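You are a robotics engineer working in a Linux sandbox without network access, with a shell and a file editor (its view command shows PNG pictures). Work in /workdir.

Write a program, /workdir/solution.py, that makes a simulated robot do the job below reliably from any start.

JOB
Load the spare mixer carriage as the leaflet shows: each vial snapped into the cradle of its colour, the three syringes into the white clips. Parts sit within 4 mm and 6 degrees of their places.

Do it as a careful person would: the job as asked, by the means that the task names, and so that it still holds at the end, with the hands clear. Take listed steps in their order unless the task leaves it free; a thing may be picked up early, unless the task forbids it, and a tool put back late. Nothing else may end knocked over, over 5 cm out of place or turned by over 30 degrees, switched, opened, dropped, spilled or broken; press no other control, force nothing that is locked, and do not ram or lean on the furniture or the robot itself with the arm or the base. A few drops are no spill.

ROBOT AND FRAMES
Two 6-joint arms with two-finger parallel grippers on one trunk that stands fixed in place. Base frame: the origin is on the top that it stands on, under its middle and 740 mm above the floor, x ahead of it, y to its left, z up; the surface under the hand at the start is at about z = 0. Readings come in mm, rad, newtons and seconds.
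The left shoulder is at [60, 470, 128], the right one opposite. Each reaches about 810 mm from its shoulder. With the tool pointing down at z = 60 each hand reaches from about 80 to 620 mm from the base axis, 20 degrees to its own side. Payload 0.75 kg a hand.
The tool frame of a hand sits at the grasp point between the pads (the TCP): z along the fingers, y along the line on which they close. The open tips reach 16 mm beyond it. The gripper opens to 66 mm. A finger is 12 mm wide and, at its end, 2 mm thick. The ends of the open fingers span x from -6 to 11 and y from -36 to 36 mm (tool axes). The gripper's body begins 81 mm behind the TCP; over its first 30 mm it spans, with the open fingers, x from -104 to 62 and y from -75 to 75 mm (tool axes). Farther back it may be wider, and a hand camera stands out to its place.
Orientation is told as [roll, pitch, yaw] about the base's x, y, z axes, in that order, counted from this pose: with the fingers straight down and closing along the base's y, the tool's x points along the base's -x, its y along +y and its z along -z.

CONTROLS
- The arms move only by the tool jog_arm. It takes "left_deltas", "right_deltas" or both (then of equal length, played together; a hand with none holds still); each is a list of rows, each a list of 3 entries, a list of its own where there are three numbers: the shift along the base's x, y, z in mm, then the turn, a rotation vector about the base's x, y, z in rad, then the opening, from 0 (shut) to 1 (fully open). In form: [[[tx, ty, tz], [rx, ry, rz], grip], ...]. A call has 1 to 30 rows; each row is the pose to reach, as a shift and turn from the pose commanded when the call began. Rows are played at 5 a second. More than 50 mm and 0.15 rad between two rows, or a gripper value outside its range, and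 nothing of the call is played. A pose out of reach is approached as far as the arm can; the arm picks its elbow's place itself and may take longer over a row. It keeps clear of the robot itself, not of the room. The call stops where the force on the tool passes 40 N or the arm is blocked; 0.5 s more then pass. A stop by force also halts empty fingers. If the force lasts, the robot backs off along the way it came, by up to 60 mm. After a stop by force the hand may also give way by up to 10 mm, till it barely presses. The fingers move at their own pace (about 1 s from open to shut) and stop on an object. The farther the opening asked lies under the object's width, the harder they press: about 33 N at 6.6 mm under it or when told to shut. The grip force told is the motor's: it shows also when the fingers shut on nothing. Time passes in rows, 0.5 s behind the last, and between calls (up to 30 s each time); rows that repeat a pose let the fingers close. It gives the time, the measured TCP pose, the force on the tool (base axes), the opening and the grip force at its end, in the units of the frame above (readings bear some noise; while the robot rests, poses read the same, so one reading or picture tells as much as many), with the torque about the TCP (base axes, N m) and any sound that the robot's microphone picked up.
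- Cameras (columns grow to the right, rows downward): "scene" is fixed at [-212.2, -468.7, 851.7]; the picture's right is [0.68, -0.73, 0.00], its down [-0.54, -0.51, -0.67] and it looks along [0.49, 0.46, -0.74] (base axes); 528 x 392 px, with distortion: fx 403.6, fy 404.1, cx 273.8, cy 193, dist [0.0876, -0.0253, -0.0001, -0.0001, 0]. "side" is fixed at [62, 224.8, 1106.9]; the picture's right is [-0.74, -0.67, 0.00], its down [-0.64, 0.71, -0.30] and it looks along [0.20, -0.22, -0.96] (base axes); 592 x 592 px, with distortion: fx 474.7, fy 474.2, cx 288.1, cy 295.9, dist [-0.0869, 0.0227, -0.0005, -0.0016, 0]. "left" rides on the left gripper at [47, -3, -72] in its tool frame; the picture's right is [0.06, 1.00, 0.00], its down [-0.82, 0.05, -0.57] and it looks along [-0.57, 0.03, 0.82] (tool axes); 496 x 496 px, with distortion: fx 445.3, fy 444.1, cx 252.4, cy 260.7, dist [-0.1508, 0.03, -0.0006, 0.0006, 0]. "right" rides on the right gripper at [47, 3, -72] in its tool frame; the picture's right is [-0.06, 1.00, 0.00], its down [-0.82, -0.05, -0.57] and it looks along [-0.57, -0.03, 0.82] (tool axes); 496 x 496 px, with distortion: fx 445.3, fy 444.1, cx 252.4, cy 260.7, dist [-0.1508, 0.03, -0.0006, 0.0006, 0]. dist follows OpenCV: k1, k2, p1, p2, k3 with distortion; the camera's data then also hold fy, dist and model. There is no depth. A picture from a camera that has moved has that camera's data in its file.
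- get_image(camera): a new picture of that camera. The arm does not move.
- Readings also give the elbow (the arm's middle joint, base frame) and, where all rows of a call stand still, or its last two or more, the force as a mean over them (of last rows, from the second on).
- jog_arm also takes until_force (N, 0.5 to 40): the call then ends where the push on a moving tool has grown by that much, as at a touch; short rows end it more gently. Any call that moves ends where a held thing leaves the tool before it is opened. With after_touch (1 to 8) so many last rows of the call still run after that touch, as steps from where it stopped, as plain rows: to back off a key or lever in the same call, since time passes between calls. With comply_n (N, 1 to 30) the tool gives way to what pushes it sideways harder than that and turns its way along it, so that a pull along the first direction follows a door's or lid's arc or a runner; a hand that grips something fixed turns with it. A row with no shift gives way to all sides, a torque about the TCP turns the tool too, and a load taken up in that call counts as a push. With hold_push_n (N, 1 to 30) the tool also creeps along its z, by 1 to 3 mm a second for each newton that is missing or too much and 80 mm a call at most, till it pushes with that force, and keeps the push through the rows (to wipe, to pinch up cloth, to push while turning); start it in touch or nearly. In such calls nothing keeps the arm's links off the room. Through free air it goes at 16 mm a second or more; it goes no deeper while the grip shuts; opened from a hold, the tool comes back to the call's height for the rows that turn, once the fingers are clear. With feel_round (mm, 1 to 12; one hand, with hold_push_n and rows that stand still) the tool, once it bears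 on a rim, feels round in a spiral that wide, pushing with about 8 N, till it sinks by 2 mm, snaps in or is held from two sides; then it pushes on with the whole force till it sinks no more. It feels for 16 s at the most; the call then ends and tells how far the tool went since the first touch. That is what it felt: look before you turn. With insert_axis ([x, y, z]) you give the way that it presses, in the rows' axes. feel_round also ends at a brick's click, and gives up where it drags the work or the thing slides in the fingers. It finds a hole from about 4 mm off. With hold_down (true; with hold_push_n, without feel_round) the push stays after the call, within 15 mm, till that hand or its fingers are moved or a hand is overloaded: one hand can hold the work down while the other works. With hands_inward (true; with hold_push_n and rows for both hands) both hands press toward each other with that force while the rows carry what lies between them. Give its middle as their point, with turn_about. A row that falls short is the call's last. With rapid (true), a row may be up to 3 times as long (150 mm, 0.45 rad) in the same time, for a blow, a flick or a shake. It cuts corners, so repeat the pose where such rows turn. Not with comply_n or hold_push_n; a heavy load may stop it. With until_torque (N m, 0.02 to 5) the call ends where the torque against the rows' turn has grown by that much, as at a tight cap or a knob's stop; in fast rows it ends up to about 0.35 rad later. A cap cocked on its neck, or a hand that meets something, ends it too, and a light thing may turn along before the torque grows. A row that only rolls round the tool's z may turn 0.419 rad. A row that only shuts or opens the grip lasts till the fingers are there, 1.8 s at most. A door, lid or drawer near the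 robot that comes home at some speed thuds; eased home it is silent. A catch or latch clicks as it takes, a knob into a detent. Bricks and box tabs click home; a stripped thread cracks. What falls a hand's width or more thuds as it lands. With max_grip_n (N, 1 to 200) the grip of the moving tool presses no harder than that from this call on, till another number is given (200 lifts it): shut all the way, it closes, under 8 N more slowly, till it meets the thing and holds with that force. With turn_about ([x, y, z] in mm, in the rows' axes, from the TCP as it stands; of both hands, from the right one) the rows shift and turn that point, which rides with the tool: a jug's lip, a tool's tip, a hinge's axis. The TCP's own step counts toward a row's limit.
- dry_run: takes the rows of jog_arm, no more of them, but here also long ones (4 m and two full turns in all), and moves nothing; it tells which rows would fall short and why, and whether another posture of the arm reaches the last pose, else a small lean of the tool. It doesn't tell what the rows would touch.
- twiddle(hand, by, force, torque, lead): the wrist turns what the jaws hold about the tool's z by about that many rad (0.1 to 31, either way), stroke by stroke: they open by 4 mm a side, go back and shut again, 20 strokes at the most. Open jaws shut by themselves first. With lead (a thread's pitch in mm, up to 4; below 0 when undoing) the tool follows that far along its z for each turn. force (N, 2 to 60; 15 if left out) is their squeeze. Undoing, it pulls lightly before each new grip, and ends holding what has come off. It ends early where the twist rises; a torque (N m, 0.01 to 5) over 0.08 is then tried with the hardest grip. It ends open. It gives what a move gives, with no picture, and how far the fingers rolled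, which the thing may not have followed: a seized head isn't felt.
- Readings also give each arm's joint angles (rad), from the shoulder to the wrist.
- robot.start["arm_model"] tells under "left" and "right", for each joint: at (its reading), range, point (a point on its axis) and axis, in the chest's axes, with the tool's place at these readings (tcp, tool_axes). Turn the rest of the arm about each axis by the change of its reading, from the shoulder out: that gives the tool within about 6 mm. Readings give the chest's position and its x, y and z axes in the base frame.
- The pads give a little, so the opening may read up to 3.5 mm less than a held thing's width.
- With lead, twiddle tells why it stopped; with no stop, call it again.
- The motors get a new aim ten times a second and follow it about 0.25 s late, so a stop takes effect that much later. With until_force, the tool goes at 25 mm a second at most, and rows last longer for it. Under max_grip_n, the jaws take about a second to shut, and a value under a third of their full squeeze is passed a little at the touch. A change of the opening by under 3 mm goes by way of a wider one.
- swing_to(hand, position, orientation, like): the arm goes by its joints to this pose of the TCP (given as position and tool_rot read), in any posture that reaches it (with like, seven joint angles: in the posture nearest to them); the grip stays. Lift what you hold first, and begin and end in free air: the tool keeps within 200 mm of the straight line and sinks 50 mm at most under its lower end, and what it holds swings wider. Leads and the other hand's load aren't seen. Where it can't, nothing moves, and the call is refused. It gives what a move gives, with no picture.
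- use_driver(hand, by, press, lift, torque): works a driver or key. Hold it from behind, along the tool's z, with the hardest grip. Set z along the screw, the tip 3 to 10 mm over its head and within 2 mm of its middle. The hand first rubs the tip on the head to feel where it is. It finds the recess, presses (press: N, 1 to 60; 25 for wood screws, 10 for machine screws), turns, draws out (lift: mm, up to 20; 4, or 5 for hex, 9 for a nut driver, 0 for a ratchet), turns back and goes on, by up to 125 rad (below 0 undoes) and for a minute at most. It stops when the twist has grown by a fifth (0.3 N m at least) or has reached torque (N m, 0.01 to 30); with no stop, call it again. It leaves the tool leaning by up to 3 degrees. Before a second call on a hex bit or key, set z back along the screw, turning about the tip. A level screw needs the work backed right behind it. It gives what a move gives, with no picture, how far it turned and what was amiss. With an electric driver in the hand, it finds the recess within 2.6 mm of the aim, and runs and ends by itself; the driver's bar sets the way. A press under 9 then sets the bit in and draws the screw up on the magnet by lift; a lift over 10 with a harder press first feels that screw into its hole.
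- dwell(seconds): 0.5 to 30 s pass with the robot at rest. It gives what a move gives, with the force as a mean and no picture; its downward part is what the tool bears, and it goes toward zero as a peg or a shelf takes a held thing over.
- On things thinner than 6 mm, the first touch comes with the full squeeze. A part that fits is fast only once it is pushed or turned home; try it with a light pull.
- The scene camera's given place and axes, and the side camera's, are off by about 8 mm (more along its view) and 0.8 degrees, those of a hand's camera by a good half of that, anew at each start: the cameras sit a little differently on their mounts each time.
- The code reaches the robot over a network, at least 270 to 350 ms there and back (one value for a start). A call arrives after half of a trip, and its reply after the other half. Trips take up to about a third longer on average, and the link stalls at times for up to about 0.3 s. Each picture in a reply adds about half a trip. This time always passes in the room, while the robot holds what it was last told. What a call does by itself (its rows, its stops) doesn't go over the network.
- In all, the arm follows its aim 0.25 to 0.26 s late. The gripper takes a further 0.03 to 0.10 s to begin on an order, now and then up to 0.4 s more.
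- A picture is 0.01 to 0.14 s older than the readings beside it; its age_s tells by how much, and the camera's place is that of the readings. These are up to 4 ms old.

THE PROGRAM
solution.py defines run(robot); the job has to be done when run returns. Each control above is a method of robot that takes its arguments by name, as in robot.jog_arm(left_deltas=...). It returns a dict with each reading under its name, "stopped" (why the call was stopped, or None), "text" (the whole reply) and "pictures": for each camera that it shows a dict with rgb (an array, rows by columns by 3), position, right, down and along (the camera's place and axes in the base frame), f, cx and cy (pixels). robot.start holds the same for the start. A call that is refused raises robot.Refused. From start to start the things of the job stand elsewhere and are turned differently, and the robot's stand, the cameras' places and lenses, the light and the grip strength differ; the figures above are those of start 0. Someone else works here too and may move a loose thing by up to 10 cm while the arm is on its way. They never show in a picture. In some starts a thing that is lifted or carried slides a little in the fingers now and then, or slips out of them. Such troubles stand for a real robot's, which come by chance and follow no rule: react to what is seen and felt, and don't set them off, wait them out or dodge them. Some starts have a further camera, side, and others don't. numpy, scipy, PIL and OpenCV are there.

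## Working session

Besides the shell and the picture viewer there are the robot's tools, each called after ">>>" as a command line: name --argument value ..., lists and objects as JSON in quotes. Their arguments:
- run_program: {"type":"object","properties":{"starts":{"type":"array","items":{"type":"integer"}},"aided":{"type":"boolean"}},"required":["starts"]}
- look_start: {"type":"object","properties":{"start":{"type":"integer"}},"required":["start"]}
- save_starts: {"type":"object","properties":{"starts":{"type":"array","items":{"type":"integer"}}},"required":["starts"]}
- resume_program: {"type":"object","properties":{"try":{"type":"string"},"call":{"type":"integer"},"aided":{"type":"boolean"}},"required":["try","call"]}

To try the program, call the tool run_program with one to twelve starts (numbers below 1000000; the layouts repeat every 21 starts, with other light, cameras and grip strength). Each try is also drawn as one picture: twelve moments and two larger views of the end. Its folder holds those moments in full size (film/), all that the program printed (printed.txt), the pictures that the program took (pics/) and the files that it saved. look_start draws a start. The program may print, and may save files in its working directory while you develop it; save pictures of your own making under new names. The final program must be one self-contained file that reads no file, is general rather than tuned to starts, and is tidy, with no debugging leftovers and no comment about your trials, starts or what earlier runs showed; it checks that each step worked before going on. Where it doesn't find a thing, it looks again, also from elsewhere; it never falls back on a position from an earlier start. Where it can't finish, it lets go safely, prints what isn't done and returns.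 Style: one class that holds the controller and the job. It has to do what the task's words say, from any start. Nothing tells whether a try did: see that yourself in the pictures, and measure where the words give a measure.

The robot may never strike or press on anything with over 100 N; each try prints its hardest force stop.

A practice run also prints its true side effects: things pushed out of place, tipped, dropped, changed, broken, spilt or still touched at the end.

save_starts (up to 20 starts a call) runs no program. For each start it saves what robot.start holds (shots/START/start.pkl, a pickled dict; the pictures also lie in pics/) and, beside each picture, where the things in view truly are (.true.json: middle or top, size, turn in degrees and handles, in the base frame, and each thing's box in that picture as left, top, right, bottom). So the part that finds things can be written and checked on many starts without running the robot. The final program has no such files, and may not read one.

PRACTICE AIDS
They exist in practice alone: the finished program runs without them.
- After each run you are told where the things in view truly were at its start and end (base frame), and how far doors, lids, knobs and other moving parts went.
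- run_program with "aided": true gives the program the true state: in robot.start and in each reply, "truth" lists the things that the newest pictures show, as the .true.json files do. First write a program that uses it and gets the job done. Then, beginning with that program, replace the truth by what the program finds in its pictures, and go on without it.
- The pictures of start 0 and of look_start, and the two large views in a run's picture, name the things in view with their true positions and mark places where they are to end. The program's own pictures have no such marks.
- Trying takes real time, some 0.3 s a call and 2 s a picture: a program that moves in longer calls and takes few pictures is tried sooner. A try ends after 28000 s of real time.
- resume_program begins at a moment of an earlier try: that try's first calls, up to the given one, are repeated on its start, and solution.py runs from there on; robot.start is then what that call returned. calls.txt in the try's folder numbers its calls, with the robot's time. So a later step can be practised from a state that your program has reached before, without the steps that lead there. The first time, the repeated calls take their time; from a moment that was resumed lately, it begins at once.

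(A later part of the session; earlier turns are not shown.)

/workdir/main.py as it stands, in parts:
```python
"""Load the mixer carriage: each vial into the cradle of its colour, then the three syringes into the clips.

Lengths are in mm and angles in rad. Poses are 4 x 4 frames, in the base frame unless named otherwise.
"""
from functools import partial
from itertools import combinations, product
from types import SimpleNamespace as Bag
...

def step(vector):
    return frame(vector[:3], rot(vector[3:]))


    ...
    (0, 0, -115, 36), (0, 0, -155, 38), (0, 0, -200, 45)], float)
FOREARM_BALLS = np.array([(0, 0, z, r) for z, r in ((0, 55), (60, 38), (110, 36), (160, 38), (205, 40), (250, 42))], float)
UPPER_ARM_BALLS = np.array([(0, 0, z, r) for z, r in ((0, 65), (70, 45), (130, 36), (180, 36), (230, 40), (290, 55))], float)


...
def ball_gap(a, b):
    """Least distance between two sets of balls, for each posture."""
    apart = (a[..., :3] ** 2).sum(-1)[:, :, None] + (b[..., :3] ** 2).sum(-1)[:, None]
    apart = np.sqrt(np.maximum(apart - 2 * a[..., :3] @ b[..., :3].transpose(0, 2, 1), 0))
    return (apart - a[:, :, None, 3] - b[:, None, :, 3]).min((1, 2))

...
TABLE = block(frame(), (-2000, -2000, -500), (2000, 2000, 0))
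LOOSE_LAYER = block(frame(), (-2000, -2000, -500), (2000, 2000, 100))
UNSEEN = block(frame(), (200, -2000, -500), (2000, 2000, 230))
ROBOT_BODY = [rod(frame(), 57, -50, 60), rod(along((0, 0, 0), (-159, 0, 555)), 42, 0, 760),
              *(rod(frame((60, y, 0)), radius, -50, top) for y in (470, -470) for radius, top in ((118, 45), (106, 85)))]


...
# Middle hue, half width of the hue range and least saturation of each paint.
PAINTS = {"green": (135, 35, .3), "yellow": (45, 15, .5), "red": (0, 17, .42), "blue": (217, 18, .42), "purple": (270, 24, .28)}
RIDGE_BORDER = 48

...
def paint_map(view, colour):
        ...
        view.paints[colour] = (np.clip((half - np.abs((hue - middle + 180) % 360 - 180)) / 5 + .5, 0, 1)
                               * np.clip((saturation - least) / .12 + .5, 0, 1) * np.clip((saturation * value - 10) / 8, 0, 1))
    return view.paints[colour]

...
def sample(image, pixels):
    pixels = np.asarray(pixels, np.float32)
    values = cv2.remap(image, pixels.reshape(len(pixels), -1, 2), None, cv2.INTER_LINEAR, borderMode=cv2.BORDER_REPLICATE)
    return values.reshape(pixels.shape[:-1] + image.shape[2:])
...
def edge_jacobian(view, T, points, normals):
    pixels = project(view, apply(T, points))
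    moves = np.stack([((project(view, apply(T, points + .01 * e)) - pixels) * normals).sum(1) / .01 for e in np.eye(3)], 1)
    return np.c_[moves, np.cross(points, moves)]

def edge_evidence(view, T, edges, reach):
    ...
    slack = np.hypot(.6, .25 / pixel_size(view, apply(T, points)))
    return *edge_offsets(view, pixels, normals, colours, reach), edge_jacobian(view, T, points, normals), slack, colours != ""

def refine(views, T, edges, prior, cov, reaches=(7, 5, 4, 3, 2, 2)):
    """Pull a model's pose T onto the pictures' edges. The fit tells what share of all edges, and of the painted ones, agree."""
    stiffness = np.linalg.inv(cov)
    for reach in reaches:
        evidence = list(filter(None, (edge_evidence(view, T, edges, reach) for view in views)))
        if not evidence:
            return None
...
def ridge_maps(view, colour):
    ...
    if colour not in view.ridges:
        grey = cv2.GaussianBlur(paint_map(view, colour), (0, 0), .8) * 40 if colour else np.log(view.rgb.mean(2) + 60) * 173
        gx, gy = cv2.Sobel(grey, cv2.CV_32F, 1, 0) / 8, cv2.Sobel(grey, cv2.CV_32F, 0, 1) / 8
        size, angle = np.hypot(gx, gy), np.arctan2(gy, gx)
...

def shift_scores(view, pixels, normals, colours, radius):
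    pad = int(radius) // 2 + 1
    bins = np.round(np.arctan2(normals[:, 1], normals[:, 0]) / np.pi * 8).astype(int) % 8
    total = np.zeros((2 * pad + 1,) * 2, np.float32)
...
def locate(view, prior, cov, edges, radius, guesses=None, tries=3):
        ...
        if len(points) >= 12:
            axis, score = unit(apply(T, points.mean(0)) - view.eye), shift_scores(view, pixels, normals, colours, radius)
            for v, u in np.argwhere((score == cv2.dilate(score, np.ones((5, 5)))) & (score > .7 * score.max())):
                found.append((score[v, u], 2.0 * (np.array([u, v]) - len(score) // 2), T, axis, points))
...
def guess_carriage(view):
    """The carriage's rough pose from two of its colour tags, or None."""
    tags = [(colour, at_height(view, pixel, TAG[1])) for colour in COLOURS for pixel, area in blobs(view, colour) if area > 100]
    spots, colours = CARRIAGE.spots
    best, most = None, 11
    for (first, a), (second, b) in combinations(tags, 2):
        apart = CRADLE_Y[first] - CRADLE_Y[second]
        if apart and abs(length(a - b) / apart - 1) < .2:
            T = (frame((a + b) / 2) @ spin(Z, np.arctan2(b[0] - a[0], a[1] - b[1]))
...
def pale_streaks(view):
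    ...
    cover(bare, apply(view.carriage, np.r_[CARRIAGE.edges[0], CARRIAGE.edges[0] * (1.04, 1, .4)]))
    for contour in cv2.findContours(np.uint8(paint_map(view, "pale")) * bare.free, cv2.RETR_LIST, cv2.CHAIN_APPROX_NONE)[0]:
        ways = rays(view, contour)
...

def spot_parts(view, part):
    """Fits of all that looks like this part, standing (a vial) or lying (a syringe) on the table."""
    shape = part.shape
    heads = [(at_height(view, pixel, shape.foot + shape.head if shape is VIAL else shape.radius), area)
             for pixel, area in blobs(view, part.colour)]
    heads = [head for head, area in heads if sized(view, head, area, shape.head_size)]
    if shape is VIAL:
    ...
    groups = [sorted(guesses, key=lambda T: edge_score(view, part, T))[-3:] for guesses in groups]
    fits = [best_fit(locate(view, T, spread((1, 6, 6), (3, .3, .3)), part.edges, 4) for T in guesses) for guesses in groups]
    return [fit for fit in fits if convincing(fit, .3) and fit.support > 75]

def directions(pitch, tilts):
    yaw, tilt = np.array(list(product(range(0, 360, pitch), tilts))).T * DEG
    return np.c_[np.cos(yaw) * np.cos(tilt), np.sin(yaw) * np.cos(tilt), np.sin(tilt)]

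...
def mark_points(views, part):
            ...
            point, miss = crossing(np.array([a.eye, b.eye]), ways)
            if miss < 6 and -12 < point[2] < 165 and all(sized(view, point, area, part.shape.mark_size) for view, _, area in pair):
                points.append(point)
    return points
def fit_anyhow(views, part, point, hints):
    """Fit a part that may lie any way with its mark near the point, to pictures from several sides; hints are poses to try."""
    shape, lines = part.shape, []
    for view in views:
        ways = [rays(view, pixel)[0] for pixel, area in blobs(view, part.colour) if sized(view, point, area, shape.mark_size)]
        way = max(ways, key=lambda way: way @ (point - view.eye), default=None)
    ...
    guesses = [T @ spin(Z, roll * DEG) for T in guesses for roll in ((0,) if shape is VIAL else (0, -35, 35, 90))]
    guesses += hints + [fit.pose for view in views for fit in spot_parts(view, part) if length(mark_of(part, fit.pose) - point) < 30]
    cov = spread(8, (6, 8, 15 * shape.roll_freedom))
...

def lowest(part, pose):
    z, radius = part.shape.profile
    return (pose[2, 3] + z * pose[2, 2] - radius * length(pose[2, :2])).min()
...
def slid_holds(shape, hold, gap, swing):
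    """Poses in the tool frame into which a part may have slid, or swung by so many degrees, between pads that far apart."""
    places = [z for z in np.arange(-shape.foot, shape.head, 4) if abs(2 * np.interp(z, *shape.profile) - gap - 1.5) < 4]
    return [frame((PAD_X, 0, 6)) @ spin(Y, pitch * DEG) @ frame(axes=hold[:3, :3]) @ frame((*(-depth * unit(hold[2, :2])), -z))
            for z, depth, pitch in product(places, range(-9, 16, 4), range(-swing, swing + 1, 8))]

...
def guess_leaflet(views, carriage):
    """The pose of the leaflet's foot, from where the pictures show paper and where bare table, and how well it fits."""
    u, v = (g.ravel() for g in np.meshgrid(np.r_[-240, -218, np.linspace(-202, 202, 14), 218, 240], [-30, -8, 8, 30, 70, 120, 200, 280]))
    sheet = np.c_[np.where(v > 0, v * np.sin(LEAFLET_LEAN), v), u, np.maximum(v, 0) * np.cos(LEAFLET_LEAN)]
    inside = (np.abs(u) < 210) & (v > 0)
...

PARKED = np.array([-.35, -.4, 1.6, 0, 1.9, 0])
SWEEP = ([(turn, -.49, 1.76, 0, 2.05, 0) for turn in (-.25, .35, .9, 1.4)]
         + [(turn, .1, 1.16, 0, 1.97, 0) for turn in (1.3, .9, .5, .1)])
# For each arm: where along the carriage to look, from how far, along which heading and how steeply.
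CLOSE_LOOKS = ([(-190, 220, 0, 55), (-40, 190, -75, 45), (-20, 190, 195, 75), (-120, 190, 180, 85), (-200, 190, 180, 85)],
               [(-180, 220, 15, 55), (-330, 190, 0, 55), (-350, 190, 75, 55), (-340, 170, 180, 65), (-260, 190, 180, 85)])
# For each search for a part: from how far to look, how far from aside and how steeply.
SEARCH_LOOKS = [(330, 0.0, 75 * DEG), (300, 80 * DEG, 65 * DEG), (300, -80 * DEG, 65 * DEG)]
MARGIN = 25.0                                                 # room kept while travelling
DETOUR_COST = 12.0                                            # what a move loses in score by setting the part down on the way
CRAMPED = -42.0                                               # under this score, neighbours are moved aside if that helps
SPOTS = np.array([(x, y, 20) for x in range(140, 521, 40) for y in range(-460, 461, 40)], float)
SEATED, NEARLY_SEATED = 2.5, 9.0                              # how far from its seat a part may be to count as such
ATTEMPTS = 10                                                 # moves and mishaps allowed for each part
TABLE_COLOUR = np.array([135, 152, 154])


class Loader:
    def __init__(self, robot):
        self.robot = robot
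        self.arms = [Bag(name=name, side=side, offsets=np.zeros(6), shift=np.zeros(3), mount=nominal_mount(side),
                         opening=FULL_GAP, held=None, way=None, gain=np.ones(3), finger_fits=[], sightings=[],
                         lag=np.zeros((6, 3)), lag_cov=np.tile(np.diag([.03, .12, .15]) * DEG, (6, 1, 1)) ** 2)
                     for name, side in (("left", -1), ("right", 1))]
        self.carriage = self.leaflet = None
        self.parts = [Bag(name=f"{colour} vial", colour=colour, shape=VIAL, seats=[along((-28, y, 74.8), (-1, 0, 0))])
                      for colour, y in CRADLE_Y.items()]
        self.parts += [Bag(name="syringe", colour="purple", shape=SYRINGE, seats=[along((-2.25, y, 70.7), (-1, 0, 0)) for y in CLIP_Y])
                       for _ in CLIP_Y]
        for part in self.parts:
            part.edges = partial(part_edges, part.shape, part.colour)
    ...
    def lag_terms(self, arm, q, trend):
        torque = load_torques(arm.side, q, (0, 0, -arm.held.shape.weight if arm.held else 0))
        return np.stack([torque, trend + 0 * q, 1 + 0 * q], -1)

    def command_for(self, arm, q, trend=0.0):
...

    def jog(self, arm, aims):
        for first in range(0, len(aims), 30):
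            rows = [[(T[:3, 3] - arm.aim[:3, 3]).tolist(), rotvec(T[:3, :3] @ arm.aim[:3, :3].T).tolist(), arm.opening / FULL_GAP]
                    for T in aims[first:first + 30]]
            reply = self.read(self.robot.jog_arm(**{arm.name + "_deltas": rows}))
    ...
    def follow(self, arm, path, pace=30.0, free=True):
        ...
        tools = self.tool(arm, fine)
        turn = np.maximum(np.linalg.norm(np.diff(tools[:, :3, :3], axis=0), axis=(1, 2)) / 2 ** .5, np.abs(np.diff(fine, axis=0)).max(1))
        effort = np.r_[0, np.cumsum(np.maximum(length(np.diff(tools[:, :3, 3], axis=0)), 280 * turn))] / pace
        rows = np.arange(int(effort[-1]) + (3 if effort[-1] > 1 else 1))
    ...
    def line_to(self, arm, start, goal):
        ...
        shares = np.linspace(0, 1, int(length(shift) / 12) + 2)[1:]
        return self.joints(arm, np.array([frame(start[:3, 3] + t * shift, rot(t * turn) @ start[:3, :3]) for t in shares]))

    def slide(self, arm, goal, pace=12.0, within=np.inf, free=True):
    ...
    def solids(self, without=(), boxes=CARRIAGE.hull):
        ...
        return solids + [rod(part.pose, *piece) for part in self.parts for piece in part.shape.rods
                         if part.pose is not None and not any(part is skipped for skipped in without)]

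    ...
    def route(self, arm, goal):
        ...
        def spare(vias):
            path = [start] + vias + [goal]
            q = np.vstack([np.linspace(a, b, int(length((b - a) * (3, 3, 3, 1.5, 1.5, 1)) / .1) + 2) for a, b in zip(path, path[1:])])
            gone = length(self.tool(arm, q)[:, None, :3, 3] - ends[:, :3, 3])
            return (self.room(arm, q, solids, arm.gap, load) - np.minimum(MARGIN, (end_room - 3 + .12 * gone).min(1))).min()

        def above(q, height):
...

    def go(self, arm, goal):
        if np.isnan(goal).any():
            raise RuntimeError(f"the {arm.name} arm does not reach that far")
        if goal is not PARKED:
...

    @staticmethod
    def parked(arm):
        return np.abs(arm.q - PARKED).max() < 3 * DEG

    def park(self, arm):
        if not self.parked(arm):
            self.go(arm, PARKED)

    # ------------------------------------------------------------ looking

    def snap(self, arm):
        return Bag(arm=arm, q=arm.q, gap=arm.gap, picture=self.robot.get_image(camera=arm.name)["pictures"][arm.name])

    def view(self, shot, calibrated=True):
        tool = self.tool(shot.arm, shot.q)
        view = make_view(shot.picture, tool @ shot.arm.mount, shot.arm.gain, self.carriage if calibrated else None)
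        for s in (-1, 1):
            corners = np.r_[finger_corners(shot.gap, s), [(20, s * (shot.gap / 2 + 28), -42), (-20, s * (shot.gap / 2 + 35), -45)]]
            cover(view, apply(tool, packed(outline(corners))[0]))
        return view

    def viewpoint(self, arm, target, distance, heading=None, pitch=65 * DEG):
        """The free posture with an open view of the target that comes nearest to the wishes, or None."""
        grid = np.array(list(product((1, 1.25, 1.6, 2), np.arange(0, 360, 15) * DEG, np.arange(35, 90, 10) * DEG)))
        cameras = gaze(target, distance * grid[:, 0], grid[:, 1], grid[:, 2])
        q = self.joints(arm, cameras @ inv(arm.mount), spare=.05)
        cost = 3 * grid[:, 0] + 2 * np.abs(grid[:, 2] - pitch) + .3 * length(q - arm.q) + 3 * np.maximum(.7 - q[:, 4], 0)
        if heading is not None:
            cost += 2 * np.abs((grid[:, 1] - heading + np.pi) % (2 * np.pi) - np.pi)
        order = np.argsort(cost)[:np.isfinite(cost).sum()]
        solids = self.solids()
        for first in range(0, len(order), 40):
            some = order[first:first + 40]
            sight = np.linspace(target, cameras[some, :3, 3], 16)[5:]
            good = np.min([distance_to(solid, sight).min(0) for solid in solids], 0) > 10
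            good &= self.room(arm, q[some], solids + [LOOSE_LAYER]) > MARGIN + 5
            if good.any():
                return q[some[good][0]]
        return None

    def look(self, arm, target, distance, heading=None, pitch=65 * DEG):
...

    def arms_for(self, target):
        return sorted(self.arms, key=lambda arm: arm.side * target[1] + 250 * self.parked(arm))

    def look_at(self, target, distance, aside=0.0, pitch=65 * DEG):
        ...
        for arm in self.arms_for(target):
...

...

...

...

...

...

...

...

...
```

```bash
cd /workdir; cp -r src src_018; cp main.py main_018.py; cat > e1.py <<'E'
from ed import *
sub('a_geo.py',
('''FOREARM_BALLS = np.array([(0, 0, z, r) for z, r in ((0, 55), (60, 38), (110, 36), (160, 38), (205, 40), (250, 42))], float)
UPPER_ARM_BALLS = np.array([(0, 0, z, r) for z, r in ((0, 65), (70, 45), (130, 36), (180, 36), (230, 40), (290, 55))], float)
''','''FOREARM_BALLS = np.c_[np.zeros((6, 2)), (0, 60, 110, 160, 205, 250), (55, 38, 36, 38, 40, 42)]
UPPER_ARM_BALLS = np.c_[np.zeros((6, 2)), (0, 70, 130, 180, 230, 290), (65, 45, 36, 36, 40, 55)]
'''),
('''ROBOT_BODY = [rod(frame(), 57, -50, 60), rod(along((0, 0, 0), (-159, 0, 555)), 42, 0, 760),
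              *(rod(frame((60, y, 0)), radius, -50, top) for y in (470, -470) for radius, top in ((118, 45), (106, 85)))]
''','''ROBOT_BODY = [rod(frame(), 57, -50, 60), rod(along((0, 0, 0), (-159, 0, 555)), 42, 0, 760)] + [
    rod(frame((60, y, 0)), radius, -50, top) for y in (470, -470) for radius, top in ((118, 45), (106, 85))]
'''),
('''    apart = (a[..., :3] ** 2).sum(-1)[:, :, None] + (b[..., :3] ** 2).sum(-1)[:, None]
    apart = np.sqrt(np.maximum(apart - 2 * a[..., :3] @ b[..., :3].transpose(0, 2, 1), 0))
    return (apart - a''','''    squares = (a[..., :3] ** 2).sum(-1)[:, :, None] + (b[..., :3] ** 2).sum(-1)[:, None]
    distances = np.sqrt(np.maximum(squares - 2 * a[..., :3] @ b[..., :3].transpose(0, 2, 1), 0))
    return (distances - a'''),
('''def step(vector):
''','''def step(vector):
    """The frame for a shift and a rotation vector; unstep is the reverse."""
'''),
('''LOOSE_LAYER = block(frame(), (-2000, -2000, -500), (2000, 2000, 100))
UNSEEN = block(frame(), (200, -2000, -500), (2000, 2000, 230))
''','''LOOSE_LAYER = block(frame(), (-2000, -2000, -500), (2000, 2000, 100))     # where a part may be unnoticed
UNSEEN = block(frame(), (200, -2000, -500), (2000, 2000, 230))            # kept off till the table has been seen
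'''),
('''"""Load the mixer carriage: each vial into the cradle of its colour, then the three syringes into the clips.

''','''"""Load the mixer carriage: each vial into the cradle of its colour, then the three syringes into the clips.

The hand cameras find the things by fitting edge models of them, and the arms are calibrated on the carriage. Each part
is measured before it is taken, in the hand, and in its seat; one that slides or falls is found and taken again.

'''))
sub('b_models.py',
('''    walls += [(-80, y0, 50, -77.2, y1, 83) for y0, y1 in ((13''','''    walls += [(-80, y0, 50, -77.2, y1, 83)
              for y0, y1 in ((13'''),
('''            edges += strand([(x, y - 21.9, 79.9), (x, y - 21.9, 57.9), (x, y + 21.9, 57.9), (x, y + 21.9, 79.9)], colour)
''','''            tag = [(x, y - 21.9, 79.9), (x, y - 21.9, 57.9), (x, y + 21.9, 57.9), (x, y + 21.9, 79.9)]
            edges += strand(tag, colour)
'''),
('''             for z in np.linspace(min(a + .6 * r, (a + b) / 2), max(b - .6 * r, (a + b) / 2), int((b - a) / (r + 3)) + 1)]
''','''             for z in np.linspace(min(a + .6 * r, (a + b) / 2), max(b - .6 * r, (a + b) / 2),
                                  int((b - a) / (r + 3)) + 1)]
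'''),
(''', cost=cost, z=z, lean=lean, roll=roll + turn)''',''', cost=cost, z=z)'''),
('''# The vial's origin is 45 mm above its bottom.
''','''# A part's figures: head and mark are the places along z of its painted end and of its largest painted patch. With one
# of the grasps it can be seated, with one of the rough grasps only moved. way_in lists waypoints into the seat as
# (short of it, above it); push is the force that takes it home, aimed so far beyond the seat.
# The vial's origin is 45 mm above its bottom.
'''),
('''grasp(12, 55)] + [grasp(59,''','''grasp(12, 55)]
    + [grasp(59,'''),
('''lean / 8 + abs(roll)) for lean in (0, 15, 28)''','''lean / 8 + abs(roll))
            for lean in (0, 15, 28)'''),
('''abs(roll) / 7, roll, abs(lean) / 10''','''abs(roll) / 7, roll,
                        abs(lean) / 10'''),
('''        groups.append((np.c_[out * radius[:, None], z][real], unit(np.c_[out * slope[:, None], z * 0 + 1])[real], names[real]))
''','''        contour, ways = np.c_[out * radius[:, None], z], unit(np.c_[out * slope[:, None], np.ones_like(z)])
        groups.append((contour[real], ways[real], names[real]))
'''),
('''def behind_walls(eye, points, walls):
''','''def behind_walls(eye, points, walls):
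    """Which points are hidden from the eye by one of these boxes."""
'''))
sub('c_vision.py',
('''"red": (0, 17, .42), "blue"''','''"red": (0, 17, .42),
          "blue"'''),
('''0, 1) * np.clip((saturation * value''','''0, 1)
                               * np.clip((saturation * value'''),
('''    values = cv2.remap(image, pixels.reshape(len(pixels), -1, 2), None,''','''    grid = pixels.reshape(len(pixels), -1, 2)
    values = cv2.remap(image, grid, None,'''),
('''    moves = np.stack([((project(view, apply(T, points + .01 * e)) - pixels) * normals).sum(1) / .01 for e in np.eye(3)], 1)
''','''    moves = np.stack([((project(view, apply(T, points + .01 * axis)) - pixels) * normals).sum(1) / .01
                      for axis in np.eye(3)], 1)
'''),
('''    return *edge_offsets(view, pixels, normals, colours, reach), edge_jacobian''','''    offsets, merit = edge_offsets(view, pixels, normals, colours, reach)
    return offsets, merit, edge_jacobian'''),
('''    """Pull a model's pose T onto the pictures' edges. The fit tells what share of all edges, and of the painted ones, agree."""
''','''    """Pull a model's pose T onto the pictures' edges.

    The fit tells how many edge samples agree (support), and what share they are of all and of the painted ones.
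    """
'''),
('''        grey = cv2.GaussianBlur(paint_map(view, colour), (0, 0), .8) * 40 if colour else np.log(view.rgb.mean(2) + 60) * 173
''','''        if colour:
            grey = cv2.GaussianBlur(paint_map(view, colour), (0, 0), .8) * 40
        else:
            grey = np.log(view.rgb.mean(2) + 60) * 173
'''),
('''def shift_scores(view, pixels, normals, colours, radius):
''','''def shift_scores(view, pixels, normals, colours, radius):
    """How well these edge samples match the picture, for each shift of up to radius pixels."""
'''),
('''            axis, score = unit(apply(T, points.mean(0)) - view.eye), shift_scores(view, pixels, normals, colours, radius)
''','''            axis = unit(apply(T, points.mean(0)) - view.eye)
            score = shift_scores(view, pixels, normals, colours, radius)
'''))
sub('d_find.py',
('''TAG[1])) for colour in COLOURS for''','''TAG[1]))
            for colour in COLOURS for'''),
('''        apart = CRADLE_Y[first] - CRADLE_Y[second]
        if apart and abs(length(a - b) / apart - 1)''','''        span = CRADLE_Y[first] - CRADLE_Y[second]
        if span and abs(length(a - b) / span - 1)'''),
('''    for contour in cv2.findContours(np.uint8(paint_map(view, "pale")) * bare.free, cv2''','''    pale = np.uint8(paint_map(view, "pale")) * bare.free
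    for contour in cv2.findContours(pale, cv2'''),
('''    fits = [best_fit(locate(view, T, spread((1, 6, 6), (3, .3, .3)), part.edges, 4)''','''    cov = spread((1, 6, 6), (3, .3, .3))
    fits = [best_fit(locate(view, T, cov, part.edges, 4)'''),
('''            if miss < 6 and -12 < point[2] < 165 and all(sized(view, point, area, part.shape.mark_size) for view, _, area in pair):
''','''            right_size = all(sized(view, point, area, part.shape.mark_size) for view, _, area in pair)
            if miss < 6 and -12 < point[2] < 165 and right_size:
'''),
('''    """Fit a part that may lie any way with its mark near the point, to pictures from several sides; hints are poses to try."""
''','''    """Fit a part that may lie any way with its mark near the point to several pictures; hints are poses to try."""
'''),
('''blobs(view, part.colour) if sized(view, point, area, shape.mark_size)]''','''blobs(view, part.colour)
                if sized(view, point, area, shape.mark_size)]'''),
('''spot_parts(view, part) if length(mark_of''','''spot_parts(view, part)
                        if length(mark_of'''),
('''    """Poses in the tool frame into which a part may have slid, or swung by so many degrees, between pads that far apart."""
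''','''    """Poses in the tool frame into which a part may have slid, or swung by so many degrees, at this finger gap."""
'''),
('''    return [frame((PAD_X, 0, 6)) @ spin(Y, pitch * DEG) @ frame(axes=hold[:3, :3]) @ frame((*(-depth * unit(hold[2, :2])), -z))
''','''    axes, outward = frame(axes=hold[:3, :3]), unit(hold[2, :2])
    return [frame((PAD_X, 0, 6)) @ spin(Y, pitch * DEG) @ axes @ frame((*(-depth * outward), -z))
'''),
('''    u, v = (g.ravel() for g in np.meshgrid(np.r_[-240, -218, np.linspace(-202, 202, 14), 218, 240], [-30, -8, 8, 30, 70, 120, 200, 280]))
''','''    across, up = np.r_[-240, -218, np.linspace(-202, 202, 14), 218, 240], [-30, -8, 8, 30, 70, 120, 200, 280]
    u, v = (grid.ravel() for grid in np.meshgrid(across, up))
'''),
('''def directions(pitch, tilts):
''','''def directions(pitch, tilts):
    """Unit vectors all round, so many degrees apart, at each of these tilts."""
'''),
('''def lowest(part, pose):
''','''def among(part, parts):
    return any(part is other for other in parts)


def lowest(part, pose):
'''))
span('e_class.py','PARKED = ','TABLE_COLOUR','''PARKED = np.array([-.35, -.4, 1.6, 0, 1.9, 0])
SWEEP = ([(turn, -.49, 1.76, 0, 2.05, 0) for turn in (-.25, .35, .9, 1.4)]
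         + [(turn, .1, 1.16, 0, 1.97, 0) for turn in (1.3, .9, .5, .1)])
# For each arm: where along the carriage to look, from how far, along which heading and how steeply.
CLOSE_LOOKS = (
    [(-190, 220, 0, 55), (-40, 190, -75, 45), (-20, 190, 195, 75), (-120, 190, 180, 85), (-200, 190, 180, 85)],
    [(-180, 220, 15, 55), (-330, 190, 0, 55), (-350, 190, 75, 55), (-340, 170, 180, 65), (-260, 190, 180, 85)])
# For each search for a part: from how far to look, how far from aside and how steeply.
SEARCH_LOOKS = [(330, 0.0, 75 * DEG), (300, 80 * DEG, 65 * DEG), (300, -80 * DEG, 65 * DEG)]
SPOTS = np.array([(x, y, 20) for x in range(140, 521, 40) for y in range(-460, 461, 40)], float)
MARGIN = 25.0                           # room kept while travelling
DETOUR_COST = 12.0                      # what a move loses in score by setting the part down on the way
CRAMPED = -42.0                         # under this score, neighbours are moved aside if that helps
SEATED, NEARLY_SEATED = 2.5, 9.0        # how far from its seat a part may be to count as such
ATTEMPTS = 10                           # moves and mishaps allowed for each part
''')
sub('e_class.py',
('''class Loader:
''','''class Loader:
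    """Drives the arms and does the job.

    A part's pose is None while it is lost. An arm's hold is the pose of its held part in the tool frame, and its way
    is set while the hand is down among the things. A move is an arm and a grasp, with the ways to take and put a part.
    """

'''),
('''        self.parts += [Bag(name="syringe", colour="purple", shape=SYRINGE, seats=[along((-2.25, y, 70.7), (-1, 0, 0)) for y in CLIP_Y])
                       for _ in CLIP_Y]
''','''        clips = [along((-2.25, y, 70.7), (-1, 0, 0)) for y in CLIP_Y]
        self.parts += [Bag(name="syringe", colour="purple", shape=SYRINGE, seats=clips) for _ in clips]
'''),
('''        return np.stack([torque, trend + 0 * q, 1 + 0 * q], -1)
''','''        return np.stack(np.broadcast_arrays(torque, trend, 1.0), -1)
'''),
('''    def jog(self, arm, aims):
''','''    def jog(self, arm, aims):
        """Command these tool poses, one a row."""
'''),
('''.T).tolist(), arm.opening / FULL_GAP]
                    for T in''','''.T).tolist(),
                     arm.opening / FULL_GAP] for T in'''),
('''        turn = np.maximum(np.linalg.norm(np.diff(tools[:, :3, :3], axis=0), axis=(1, 2)) / 2 ** .5, np.abs(np.diff(fine, axis=0)).max(1))
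''','''        turn = np.linalg.norm(np.diff(tools[:, :3, :3], axis=0), axis=(1, 2)) / 2 ** .5
        turn = np.maximum(turn, np.abs(np.diff(fine, axis=0)).max(1))
'''),
('''        return self.joints(arm, np.array([frame(start[:3, 3] + t * shift, rot(t * turn) @ start[:3, :3]) for t in shares]))
''','''        tools = [frame(start[:3, 3] + t * shift, rot(t * turn) @ start[:3, :3]) for t in shares]
        return self.joints(arm, np.array(tools))
'''),
('''not any(part is skipped for skipped in without)]''','''not among(part, without)]'''),
('''/ .1) + 2) for a, b in''','''/ .1) + 2)
                           for a, b in'''),
('''            return (self.room(arm, q, solids, arm.gap, load) - np.minimum(MARGIN, (end_room - 3 + .12 * gone).min(1))).min()
''','''            needed = np.minimum(MARGIN, (end_room - 3 + .12 * gone).min(1))
            return (self.room(arm, q, solids, arm.gap, load) - needed).min()
'''),
('''    def go(self, arm, goal):
''','''    def go(self, arm, goal):
        """Travel to a posture, with the other arm parked."""
'''),
('''            corners = np.r_[finger_corners(shot.gap, s), [(20, s * (shot.gap / 2 + 28), -42), (-20, s * (shot.gap / 2 + 35), -45)]]
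            cover(view, apply(tool, packed(outline(corners))[0]))
''','''            root = [(20, s * (shot.gap / 2 + 28), -42), (-20, s * (shot.gap / 2 + 35), -45)]
            cover(view, apply(tool, packed(outline(np.r_[finger_corners(shot.gap, s), root]))[0]))
'''),
('''.3 * length(q - arm.q) + 3 * np.maximum''','''.3 * length(q - arm.q)
        cost += 3 * np.maximum'''),
('''    def arms_for(self, target):
        return sorted(self.arms, key=lambda arm: arm.side * target[1] + 250 * self.parked(arm))

''',''),
('''        for arm in self.arms_for(target):
            shot = self.look(arm, target, distance, np.arctan2(target[1] + 470 * arm.side, target[0] - 60) + aside, pitch)
''','''        for arm in sorted(self.arms, key=lambda arm: arm.side * target[1] + 250 * self.parked(arm)):
            heading = np.arctan2(target[1] + 470 * arm.side, target[0] - 60)
            shot = self.look(arm, target, distance, heading + aside, pitch)
'''),
('''        fit = locate(make_view(self.snap(arm).picture, frame()), prior,''','''        view = make_view(self.snap(arm).picture, frame())
        fit = locate(view, prior,'''),
('''        arm.sightings.append((shot.q, view.into @ fit.pose, self.weights(fit, carry_over(spread(.4, .12), inv(tool) @ fit.pose))))
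''','''        noise = carry_over(spread(.4, .12), inv(tool) @ fit.pose)
        arm.sightings.append((shot.q, view.into @ fit.pose, self.weights(fit, noise)))
'''),
('''                    errors.append(np.einsum("nab,nb->na", weights, np.c_[off[:, :3, 3], rotvec(off[:, :3, :3])]).ravel())
''','''                    off = np.c_[off[:, :3, 3], rotvec(off[:, :3, :3])]
                    errors.append(np.einsum("nab,nb->na", weights, off).ravel())
'''),
(''' / scale for arm in self.arms]''',''' / scale
                 for arm in self.arms]'''),
('''            known += [apply(self.carriage, (x, CRADLE_Y[part.colour] + y, z)) for x, z''','''            known += [apply(self.carriage, (x, CRADLE_Y[part.colour] + y, z))
                      for x, z'''))
span('e_class.py','            if self.find_carriage(shots) and','    def unexplained','''            sightings = self.find_carriage(shots)
            if sightings and self.find_leaflet(shots) and sightings > 2:
                break
        if self.leaflet is None:
            raise RuntimeError("the carriage was not found")
        self.find_parts(shots)
        for arm, wishes in zip(self.arms[::-1], CLOSE_LOOKS[::-1]):
            for y, distance, heading, pitch in wishes:
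                shot = self.look(arm, apply(self.carriage, (-40, y, 65)), distance, heading * DEG, pitch * DEG)
                if shot and self.sight_carriage(shot):
                    self.calibrate()

    def find_carriage(self, shots):
        """Calibrate on the carriage in these pictures, roughly and then anew. Tells in how many it was made out."""
        if not sum(self.sight_carriage(shot) for shot in shots):
            return 0
        poses = [self.tool(arm, q) @ arm.mount @ T for arm in self.arms for q, T, _ in arm.sightings]
        self.carriage = step(np.median([unstep(pose) for pose in poses], 0))
        self.calibrate()
        for arm in self.arms:
            arm.sightings = []
        seen = sum(self.sight_carriage(shot) for shot in shots)
        self.calibrate()
        return seen

    def find_leaflet(self, shots):
        """Fence off the leaflet, its stand, and all that lies far behind the carriage. Tells whether it showed well."""
        foot, score = guess_leaflet([self.view(shot) for shot in shots], self.carriage)
        self.leaflet = [block(foot @ spin(Y, LEAFLET_LEAN), (-6, -214, -30), (110, 214, 302)),
                        block(foot, (100, -214, -30), (197, 214, 200)),
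                        block(self.carriage, (410, -2000, -500), (900, 2000, 2000))]
        return score > 80

    def find_parts(self, shots):
        kinds = {part.colour: part for part in self.parts}
        spotted = [{colour: spot_parts(view, part) for colour, part in kinds.items()} for view in map(self.view, shots)]
        for part in self.parts:
            fit = best_fit(fit for fits in spotted for fit in fits[part.colour] if self.vacant(part, fit.pose))
            part.pose, part.last_seen = fit and levelled(part, fit.pose), apply(self.carriage, (0, -190, 0))

''')
sub('f_job.py',
('''        """How far a part is from a seat, in mm or degrees, whichever is more."""''','''        """How far a part is from a seat: its distance or its turn, whichever is more, with 6 degrees as 4 mm."""'''),
('''        return part.pose is not None and min(self.seat_error(part, self.carriage @ seat) for seat in part.seats) < SEATED
''','''        return part.pose is not None and any(self.seat_error(part, self.carriage @ T) < SEATED for T in part.seats)
'''),
('''np.array(part.seats) if all(''','''np.array(part.seats)
                if all('''),
('''        return ((balls[:, 2] > 50) & (distance_to(block(frame(), (-96, -423, 0), (20, 51, 160)), balls[:, :3]) < 0)).any()
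''','''        return distance_to(block(frame(), (-96, -423, 50), (20, 51, 160)), balls[:, :3]).min() < 0
'''),
('''            cov = spread((2.5, shift, shift), (2, 3 if self.on_carriage(part, part.pose) else 1, 3 * part.shape.roll_freedom))
        fit = locate_closely(view, part.pose, cov, part.edges, np.clip(2.5 * shift / pixel_size(view, middle_of(part)), 6, 90))
''','''            tilt = 3 if self.on_carriage(part, part.pose) else 1
            cov = spread((2.5, shift, shift), (2, tilt, 3 * part.shape.roll_freedom))
        radius = np.clip(2.5 * shift / pixel_size(view, middle_of(part)), 6, 90)
        fit = locate_closely(view, part.pose, cov, part.edges, radius)
'''),
('''    def lose(self, part):
''','''    @staticmethod
    def in_full_view(view, part):
        return part.pose is not None and in_sight(view, placed(part.pose, part.shape.balls)[:, :3])[1].all()

    @staticmethod
    def lose(part):
'''),
('''                due = [other for other in due if other.pose is None or not in_sight(view, placed(other.pose, other.shape.balls)[:, :3])[1].all()
                       or not self.resight(view, other, 5)]
''','''                due = [other for other in due if not (self.in_full_view(view, other) and self.resight(view, other, 5))]
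'''),
('''        return [part for part in self.loose() if not any(part is skipped for skipped in without)
                and (not part.vain_searches if part.pose is None else any(length(point - middle_of(part)) < radius for point in points))]
''','''        def near(part):
            if part.pose is None:
                return not part.vain_searches
            return any(length(point - middle_of(part)) < radius for point in points)

        return [part for part in self.loose() if not among(part, without) and near(part)]
'''),
('''            leads = [(mark_of(part, fit.pose), [fit.pose]) for fit in spot_parts(view, part) if self.vacant(part, fit.pose)]
            for point, hints in leads + [(point, []) for point in mark_points(views, part) if self.unexplained(part, point)]:
''','''            leads = [(mark_of(part, fit.pose), [fit.pose])
                     for fit in spot_parts(view, part) if self.vacant(part, fit.pose)]
            leads += [(point, []) for point in mark_points(views, part) if self.unexplained(part, point)]
            for point, hints in leads:
'''),
('''        return near + [rod(other.pose, *piece) for other in seated for piece in other.shape.rods], self.solids([part] + seated, ())
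''','''        near += [rod(other.pose, *piece) for other in seated for piece in other.shape.rods]
        return near, self.solids([part] + seated, ())
'''),
('''        return self.best(Bag(**{**vars(move), "score": move.score + put.score}, put=put, seating=seating) for move''','''        return self.best(Bag(**{**vars(move), "score": move.score + put.score}, put=put, seating=seating)
                         for move'''),
('''        return self.best(self.with_put(self.takes(arm, part, pose, part.shape.grasps), self.seat_for(part), True) for arm''','''        """The best move that takes the part from this pose straight to its seat."""
        return self.best(self.with_put(self.takes(arm, part, pose, part.shape.grasps), self.seat_for(part), True)
                         for arm'''),
('''    def to_table(self, part, choices, resting, best):''','''    def to_table(self, part, choices, at_rest, best):'''),
('''(1, 1, 0)) @ resting
''','''(1, 1, 0)) @ at_rest
'''),
('''        order = np.argsort(length(SPOTS - part.pose[:3, 3]) + length(SPOTS - self.seat_for(part)[:3, 3]) - 6 * free.clip(max=120))
''','''        travel = length(SPOTS - part.pose[:3, 3]) + length(SPOTS - self.seat_for(part)[:3, 3])
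        order = np.argsort(travel - 6 * free.clip(max=120))
'''),
('''    def detour(self, part, best):
''','''    def detour(self, part, best):
        """The move that sets the part down at a handier spot, if it beats the best move so far."""
'''),
('''-move.score)[:6] for arm''','''-move.score)[:6]
                   for arm'''),
('''        """The next move for one of these like parts: to its seat, to a handier spot, or of a neighbour that is in the way."""
        parts = [part for part in parts if self.on_carriage(part, part.pose)] or list(filter(self.behind_clips, parts)) or parts
''','''        """The next move for these like parts: one to its seat or to a handier spot, or a neighbour out of the way."""
        parts = ([part for part in parts if self.on_carriage(part, part.pose)]
                 or [part for part in parts if self.behind_clips(part)] or parts)
'''),
('''    def pick(self, move):
''','''    def pick(self, move):
        """Close in on a part, measuring it on the way, and grip it."""
'''),
('''        self.jog(arm, links(arm.side, self.command_for(arm, q + 0 * torque, np.clip(torque[-1] / .4, -1, 1)) + SOFTNESS * torque)[2])
''','''        trend = np.clip(torque[-1] / .4, -1, 1)
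        self.jog(arm, links(arm.side, self.command_for(arm, q, trend) + SOFTNESS * torque)[2])
'''),
('''        """Take the held part down through its clips. A vial goes in short of the rear wall, so as not to catch on it."""
        over, touching, *deeper = [raised(way.pose, height) @ frame((0, 0, short)) for short''','''        """Take the held part down through its clips. A vial goes in short of the rear wall, lest it catch on that."""
        over, touching, *deeper = [raised(way.pose, height) @ frame((0, 0, short))
                                   for short'''),
('''    def attempt(self, action, *arguments):
''','''    def attempt(self, action, *arguments):
        """Do an action, and tell whether it went through."""
'''),
('''        raise RuntimeError("giving up")

    def load_all(self):
''','''        raise RuntimeError(f"the {self.loose(colour)[0].name} could not be loaded")

    def load_all(self):
        """Load the parts in the leaflet's order, then check them all and put right what has shifted."""
'''))
span('f_job.py','    def handling(','    def takes(','''    @staticmethod
    def grasp_turns(shape, upright, aboard):
        """Rows of (turn about the part's axis, turn about the tool's axis, cost) by which a grasp may be varied."""
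        if shape is SYRINGE:
            return np.array([(0, a * DEG, abs(a) / 2) for a in ((0,) if aboard else (0, -4, 4, -8, 8, -13, 13))])
        if upright:
            return np.array([(a * DEG, 0, 0) for a in range(0, 360, 10)])
        return np.array([(a * DEG, 0, abs(a) * .6) for a in (0, -8, 8, -16, 16, -28, 28)])

    @staticmethod
    def strain(q):
        """The cost of ways whose postures come near a straight or twisted wrist, or a straight elbow."""
        return (12 * np.maximum(.7 - q[..., 4].min(0), 0) + 10 * np.maximum(.8 - q[..., 2].min(0), 0)
                + .7 * np.abs(q[0, :, 3]) + 25 * np.maximum(np.abs(q[0, :, 5]) - 2.8, 0))

    def handling(self, arm, part, pose, grasps):
        """For each grasp, the best way to have the hand round the part at this pose and to get there, or None."""
        shape, upright, aboard = part.shape, pose[2, 2] > .9, self.on_carriage(part, pose)
        turns = self.grasp_turns(shape, upright, aboard)
        tools = pose @ spin(Z, turns[:, 0]) @ np.array([g.pose for g in grasps])[:, None] @ spin(Z, turns[:, 1])
        near, solids = self.surroundings(part, pose)
        approaches = [(0, (0, shape.release))] if aboard else product((2, 0), enumerate(shape.openings))
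        best = [None] * len(grasps)
        for back, (narrower, opening) in approaches:
            away = unit((0, 0, 1) - back * tools[..., :3, 2]) * (55 if aboard else 70 if back or not upright else 90)
            stations = np.array([tools, frame(away / 2) @ tools, frame(away) @ tools, raised(tools, 55)])
            q = self.joints(arm, stations, spare=.03)
            which, how = np.nonzero(np.isfinite(q[..., 0]).all(0) & (np.abs(q - q[0]).max((0, 3)) < 1))
            if len(which):
                play = np.min([self.room(arm, q[0, which, how], near, gap) for gap in (opening, 2 * shape.radius)], 0)
                which, how = which[play > .5], how[play > .5]
            if not len(which):
                continue
            q = q[:, which, how]
            room = self.room(arm, q.reshape(-1, 6), solids, opening).reshape(4, -1).min(0)
            score = np.interp(room, (0, 5, 12, 20, 40), (-60, -20, -8, -3, 0))
            score -= turns[how, 2] + 3 * narrower ** 2 + (not back) + self.strain(q)
            score -= sum(8 * (np.abs(q[0] - failed).max(1) < .3) for failed in part.failed)
            for i in np.flatnonzero(room > 1):
                g, t = which[i], how[i]
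                if best[g] is None or score[i] > best[g].score:
                    best[g] = Bag(score=score[i], tool=inv(pose) @ tools[g, t], away=away[g, t], opening=opening,
                                  pose=pose @ spin(Z, turns[t, 0]), posture=q[0, i], above=q[2, i])
        return best

''')
sub('dev_tail.py',
('''    def set_leaflet(self, foot):
        self.foot = foot; super().set_leaflet(foot); print('  leaflet', unstep(foot) * D6)
''','''    def find_leaflet(self, shots):
        r = super().find_leaflet(shots); self.foot = inv(self.leaflet[1].into) @ frame((-148.5, 0, -85)); print('  leaflet', r, unstep(self.foot) * D6); return r
'''),
('''m.grasp.z, m.grasp.lean, m.grasp.roll, 'open', m.take.opening, 'room %.0f %.0f score %.0f' % (m.take.room, m.put.room, m.score)''','''m.grasp.z, round(-np.arcsin(m.grasp.pose[2, 2]) / DEG), 'open', m.take.opening, 'score %.0f %.0f' % (m.take.score, m.score)'''))
E
python3 e1.py && ./mk.sh t_job.py; cat >> dv.py <<'E'
def _sl(self,foot):
    self.leaflet=[block(foot @ spin(Y, LEAFLET_LEAN), (-6, -214, -30), (110, 214, 302)),block(foot, (100, -214, -30), (197, 214, 200)),block(self.carriage, (410, -2000, -500), (900, 2000, 2000))]
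Loader.set_leaflet=_sl
E
sed -i "s/'%s%s%s%d\/%d\/%d r%.0f,%.0f s%.0f'/'%s%s%s%d s%.0f'/; s/m.grasp.lean,m.grasp.roll,m.take.room,m.put.room,//" zp.py zr.py
grep -n '.\{121,\}' main.py; OMP_NUM_THREADS=1 python3 zp.py 0 1 2 9 13 14 19
```

```text
0 yL-2 s-18 | pR28 s-29 1.8
1 pR*66 s-20 2.1
2 gL*24 s-24 | pR*94 s-32 2.9
9 yL*59 s-24 | rL*24 s-16 3.4
13 pR*-25 s-21 | pR*94 s-18 2.8
14 yL*59 s-23 | pR28 s-34 2.2
19 bL-2 s-16 | pR*66 s-21 1.7
```

```bash
cd /workdir; cat > lint.py <<'E'
import ast,re,builtins,symtable,collections
s=open('main.py').read(); t=ast.parse(s)
used=collections.Counter([n.id for n in ast.walk(t) if isinstance(n,ast.Name) and isinstance(n.ctx,ast.Load)]+[n.attr for n in ast.walk(t) if isinstance(n,ast.Attribute) and isinstance(n.ctx,ast.Load)])
top=symtable.symtable(s,'m','exec'); G={x.get_name() for x in top.get_symbols() if x.is_assigned() or x.is_imported()}
print('unused',[n for n in G|{n.name for n in ast.walk(t) if isinstance(n,ast.FunctionDef)} if not used[n]])
print('unused fields',{k.arg for n in ast.walk(t) if isinstance(n,ast.Call) and getattr(n.func,'id','') in('Bag','part_shape') for k in n.keywords if k.arg and not re.search(r'\.'+k.arg+r'\b',s)})
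def walk(T):
    for x in T.get_symbols():
        if x.is_global() and x.get_name() not in G and not hasattr(builtins,x.get_name()): print('undefined',x.get_name(),T.get_name())
    for c in T.get_children(): walk(c)
walk(top)
for f in ast.walk(t):
    if isinstance(f,ast.FunctionDef):
        L={n.id for n in ast.walk(f) if isinstance(n,ast.Name) and isinstance(n.ctx,ast.Load)}
        u=({n.id for n in ast.walk(f) if isinstance(n,ast.Name)}|{a.arg for a in f.args.args})-L-{'_'}
        if u: print(f.name,u)
E
python3 lint.py; sed -i 's/^SEED = 0/SEED = 5/' src/t_drop.py; ./mk.sh t_drop.py
```

```text
unused ['X', '__init__', 'run']
unused fields set()
tool {'self'}
joints {'self'}
lag_terms {'self'}
balls {'self'}
balance {'self'}
seat_error {'self'}
```

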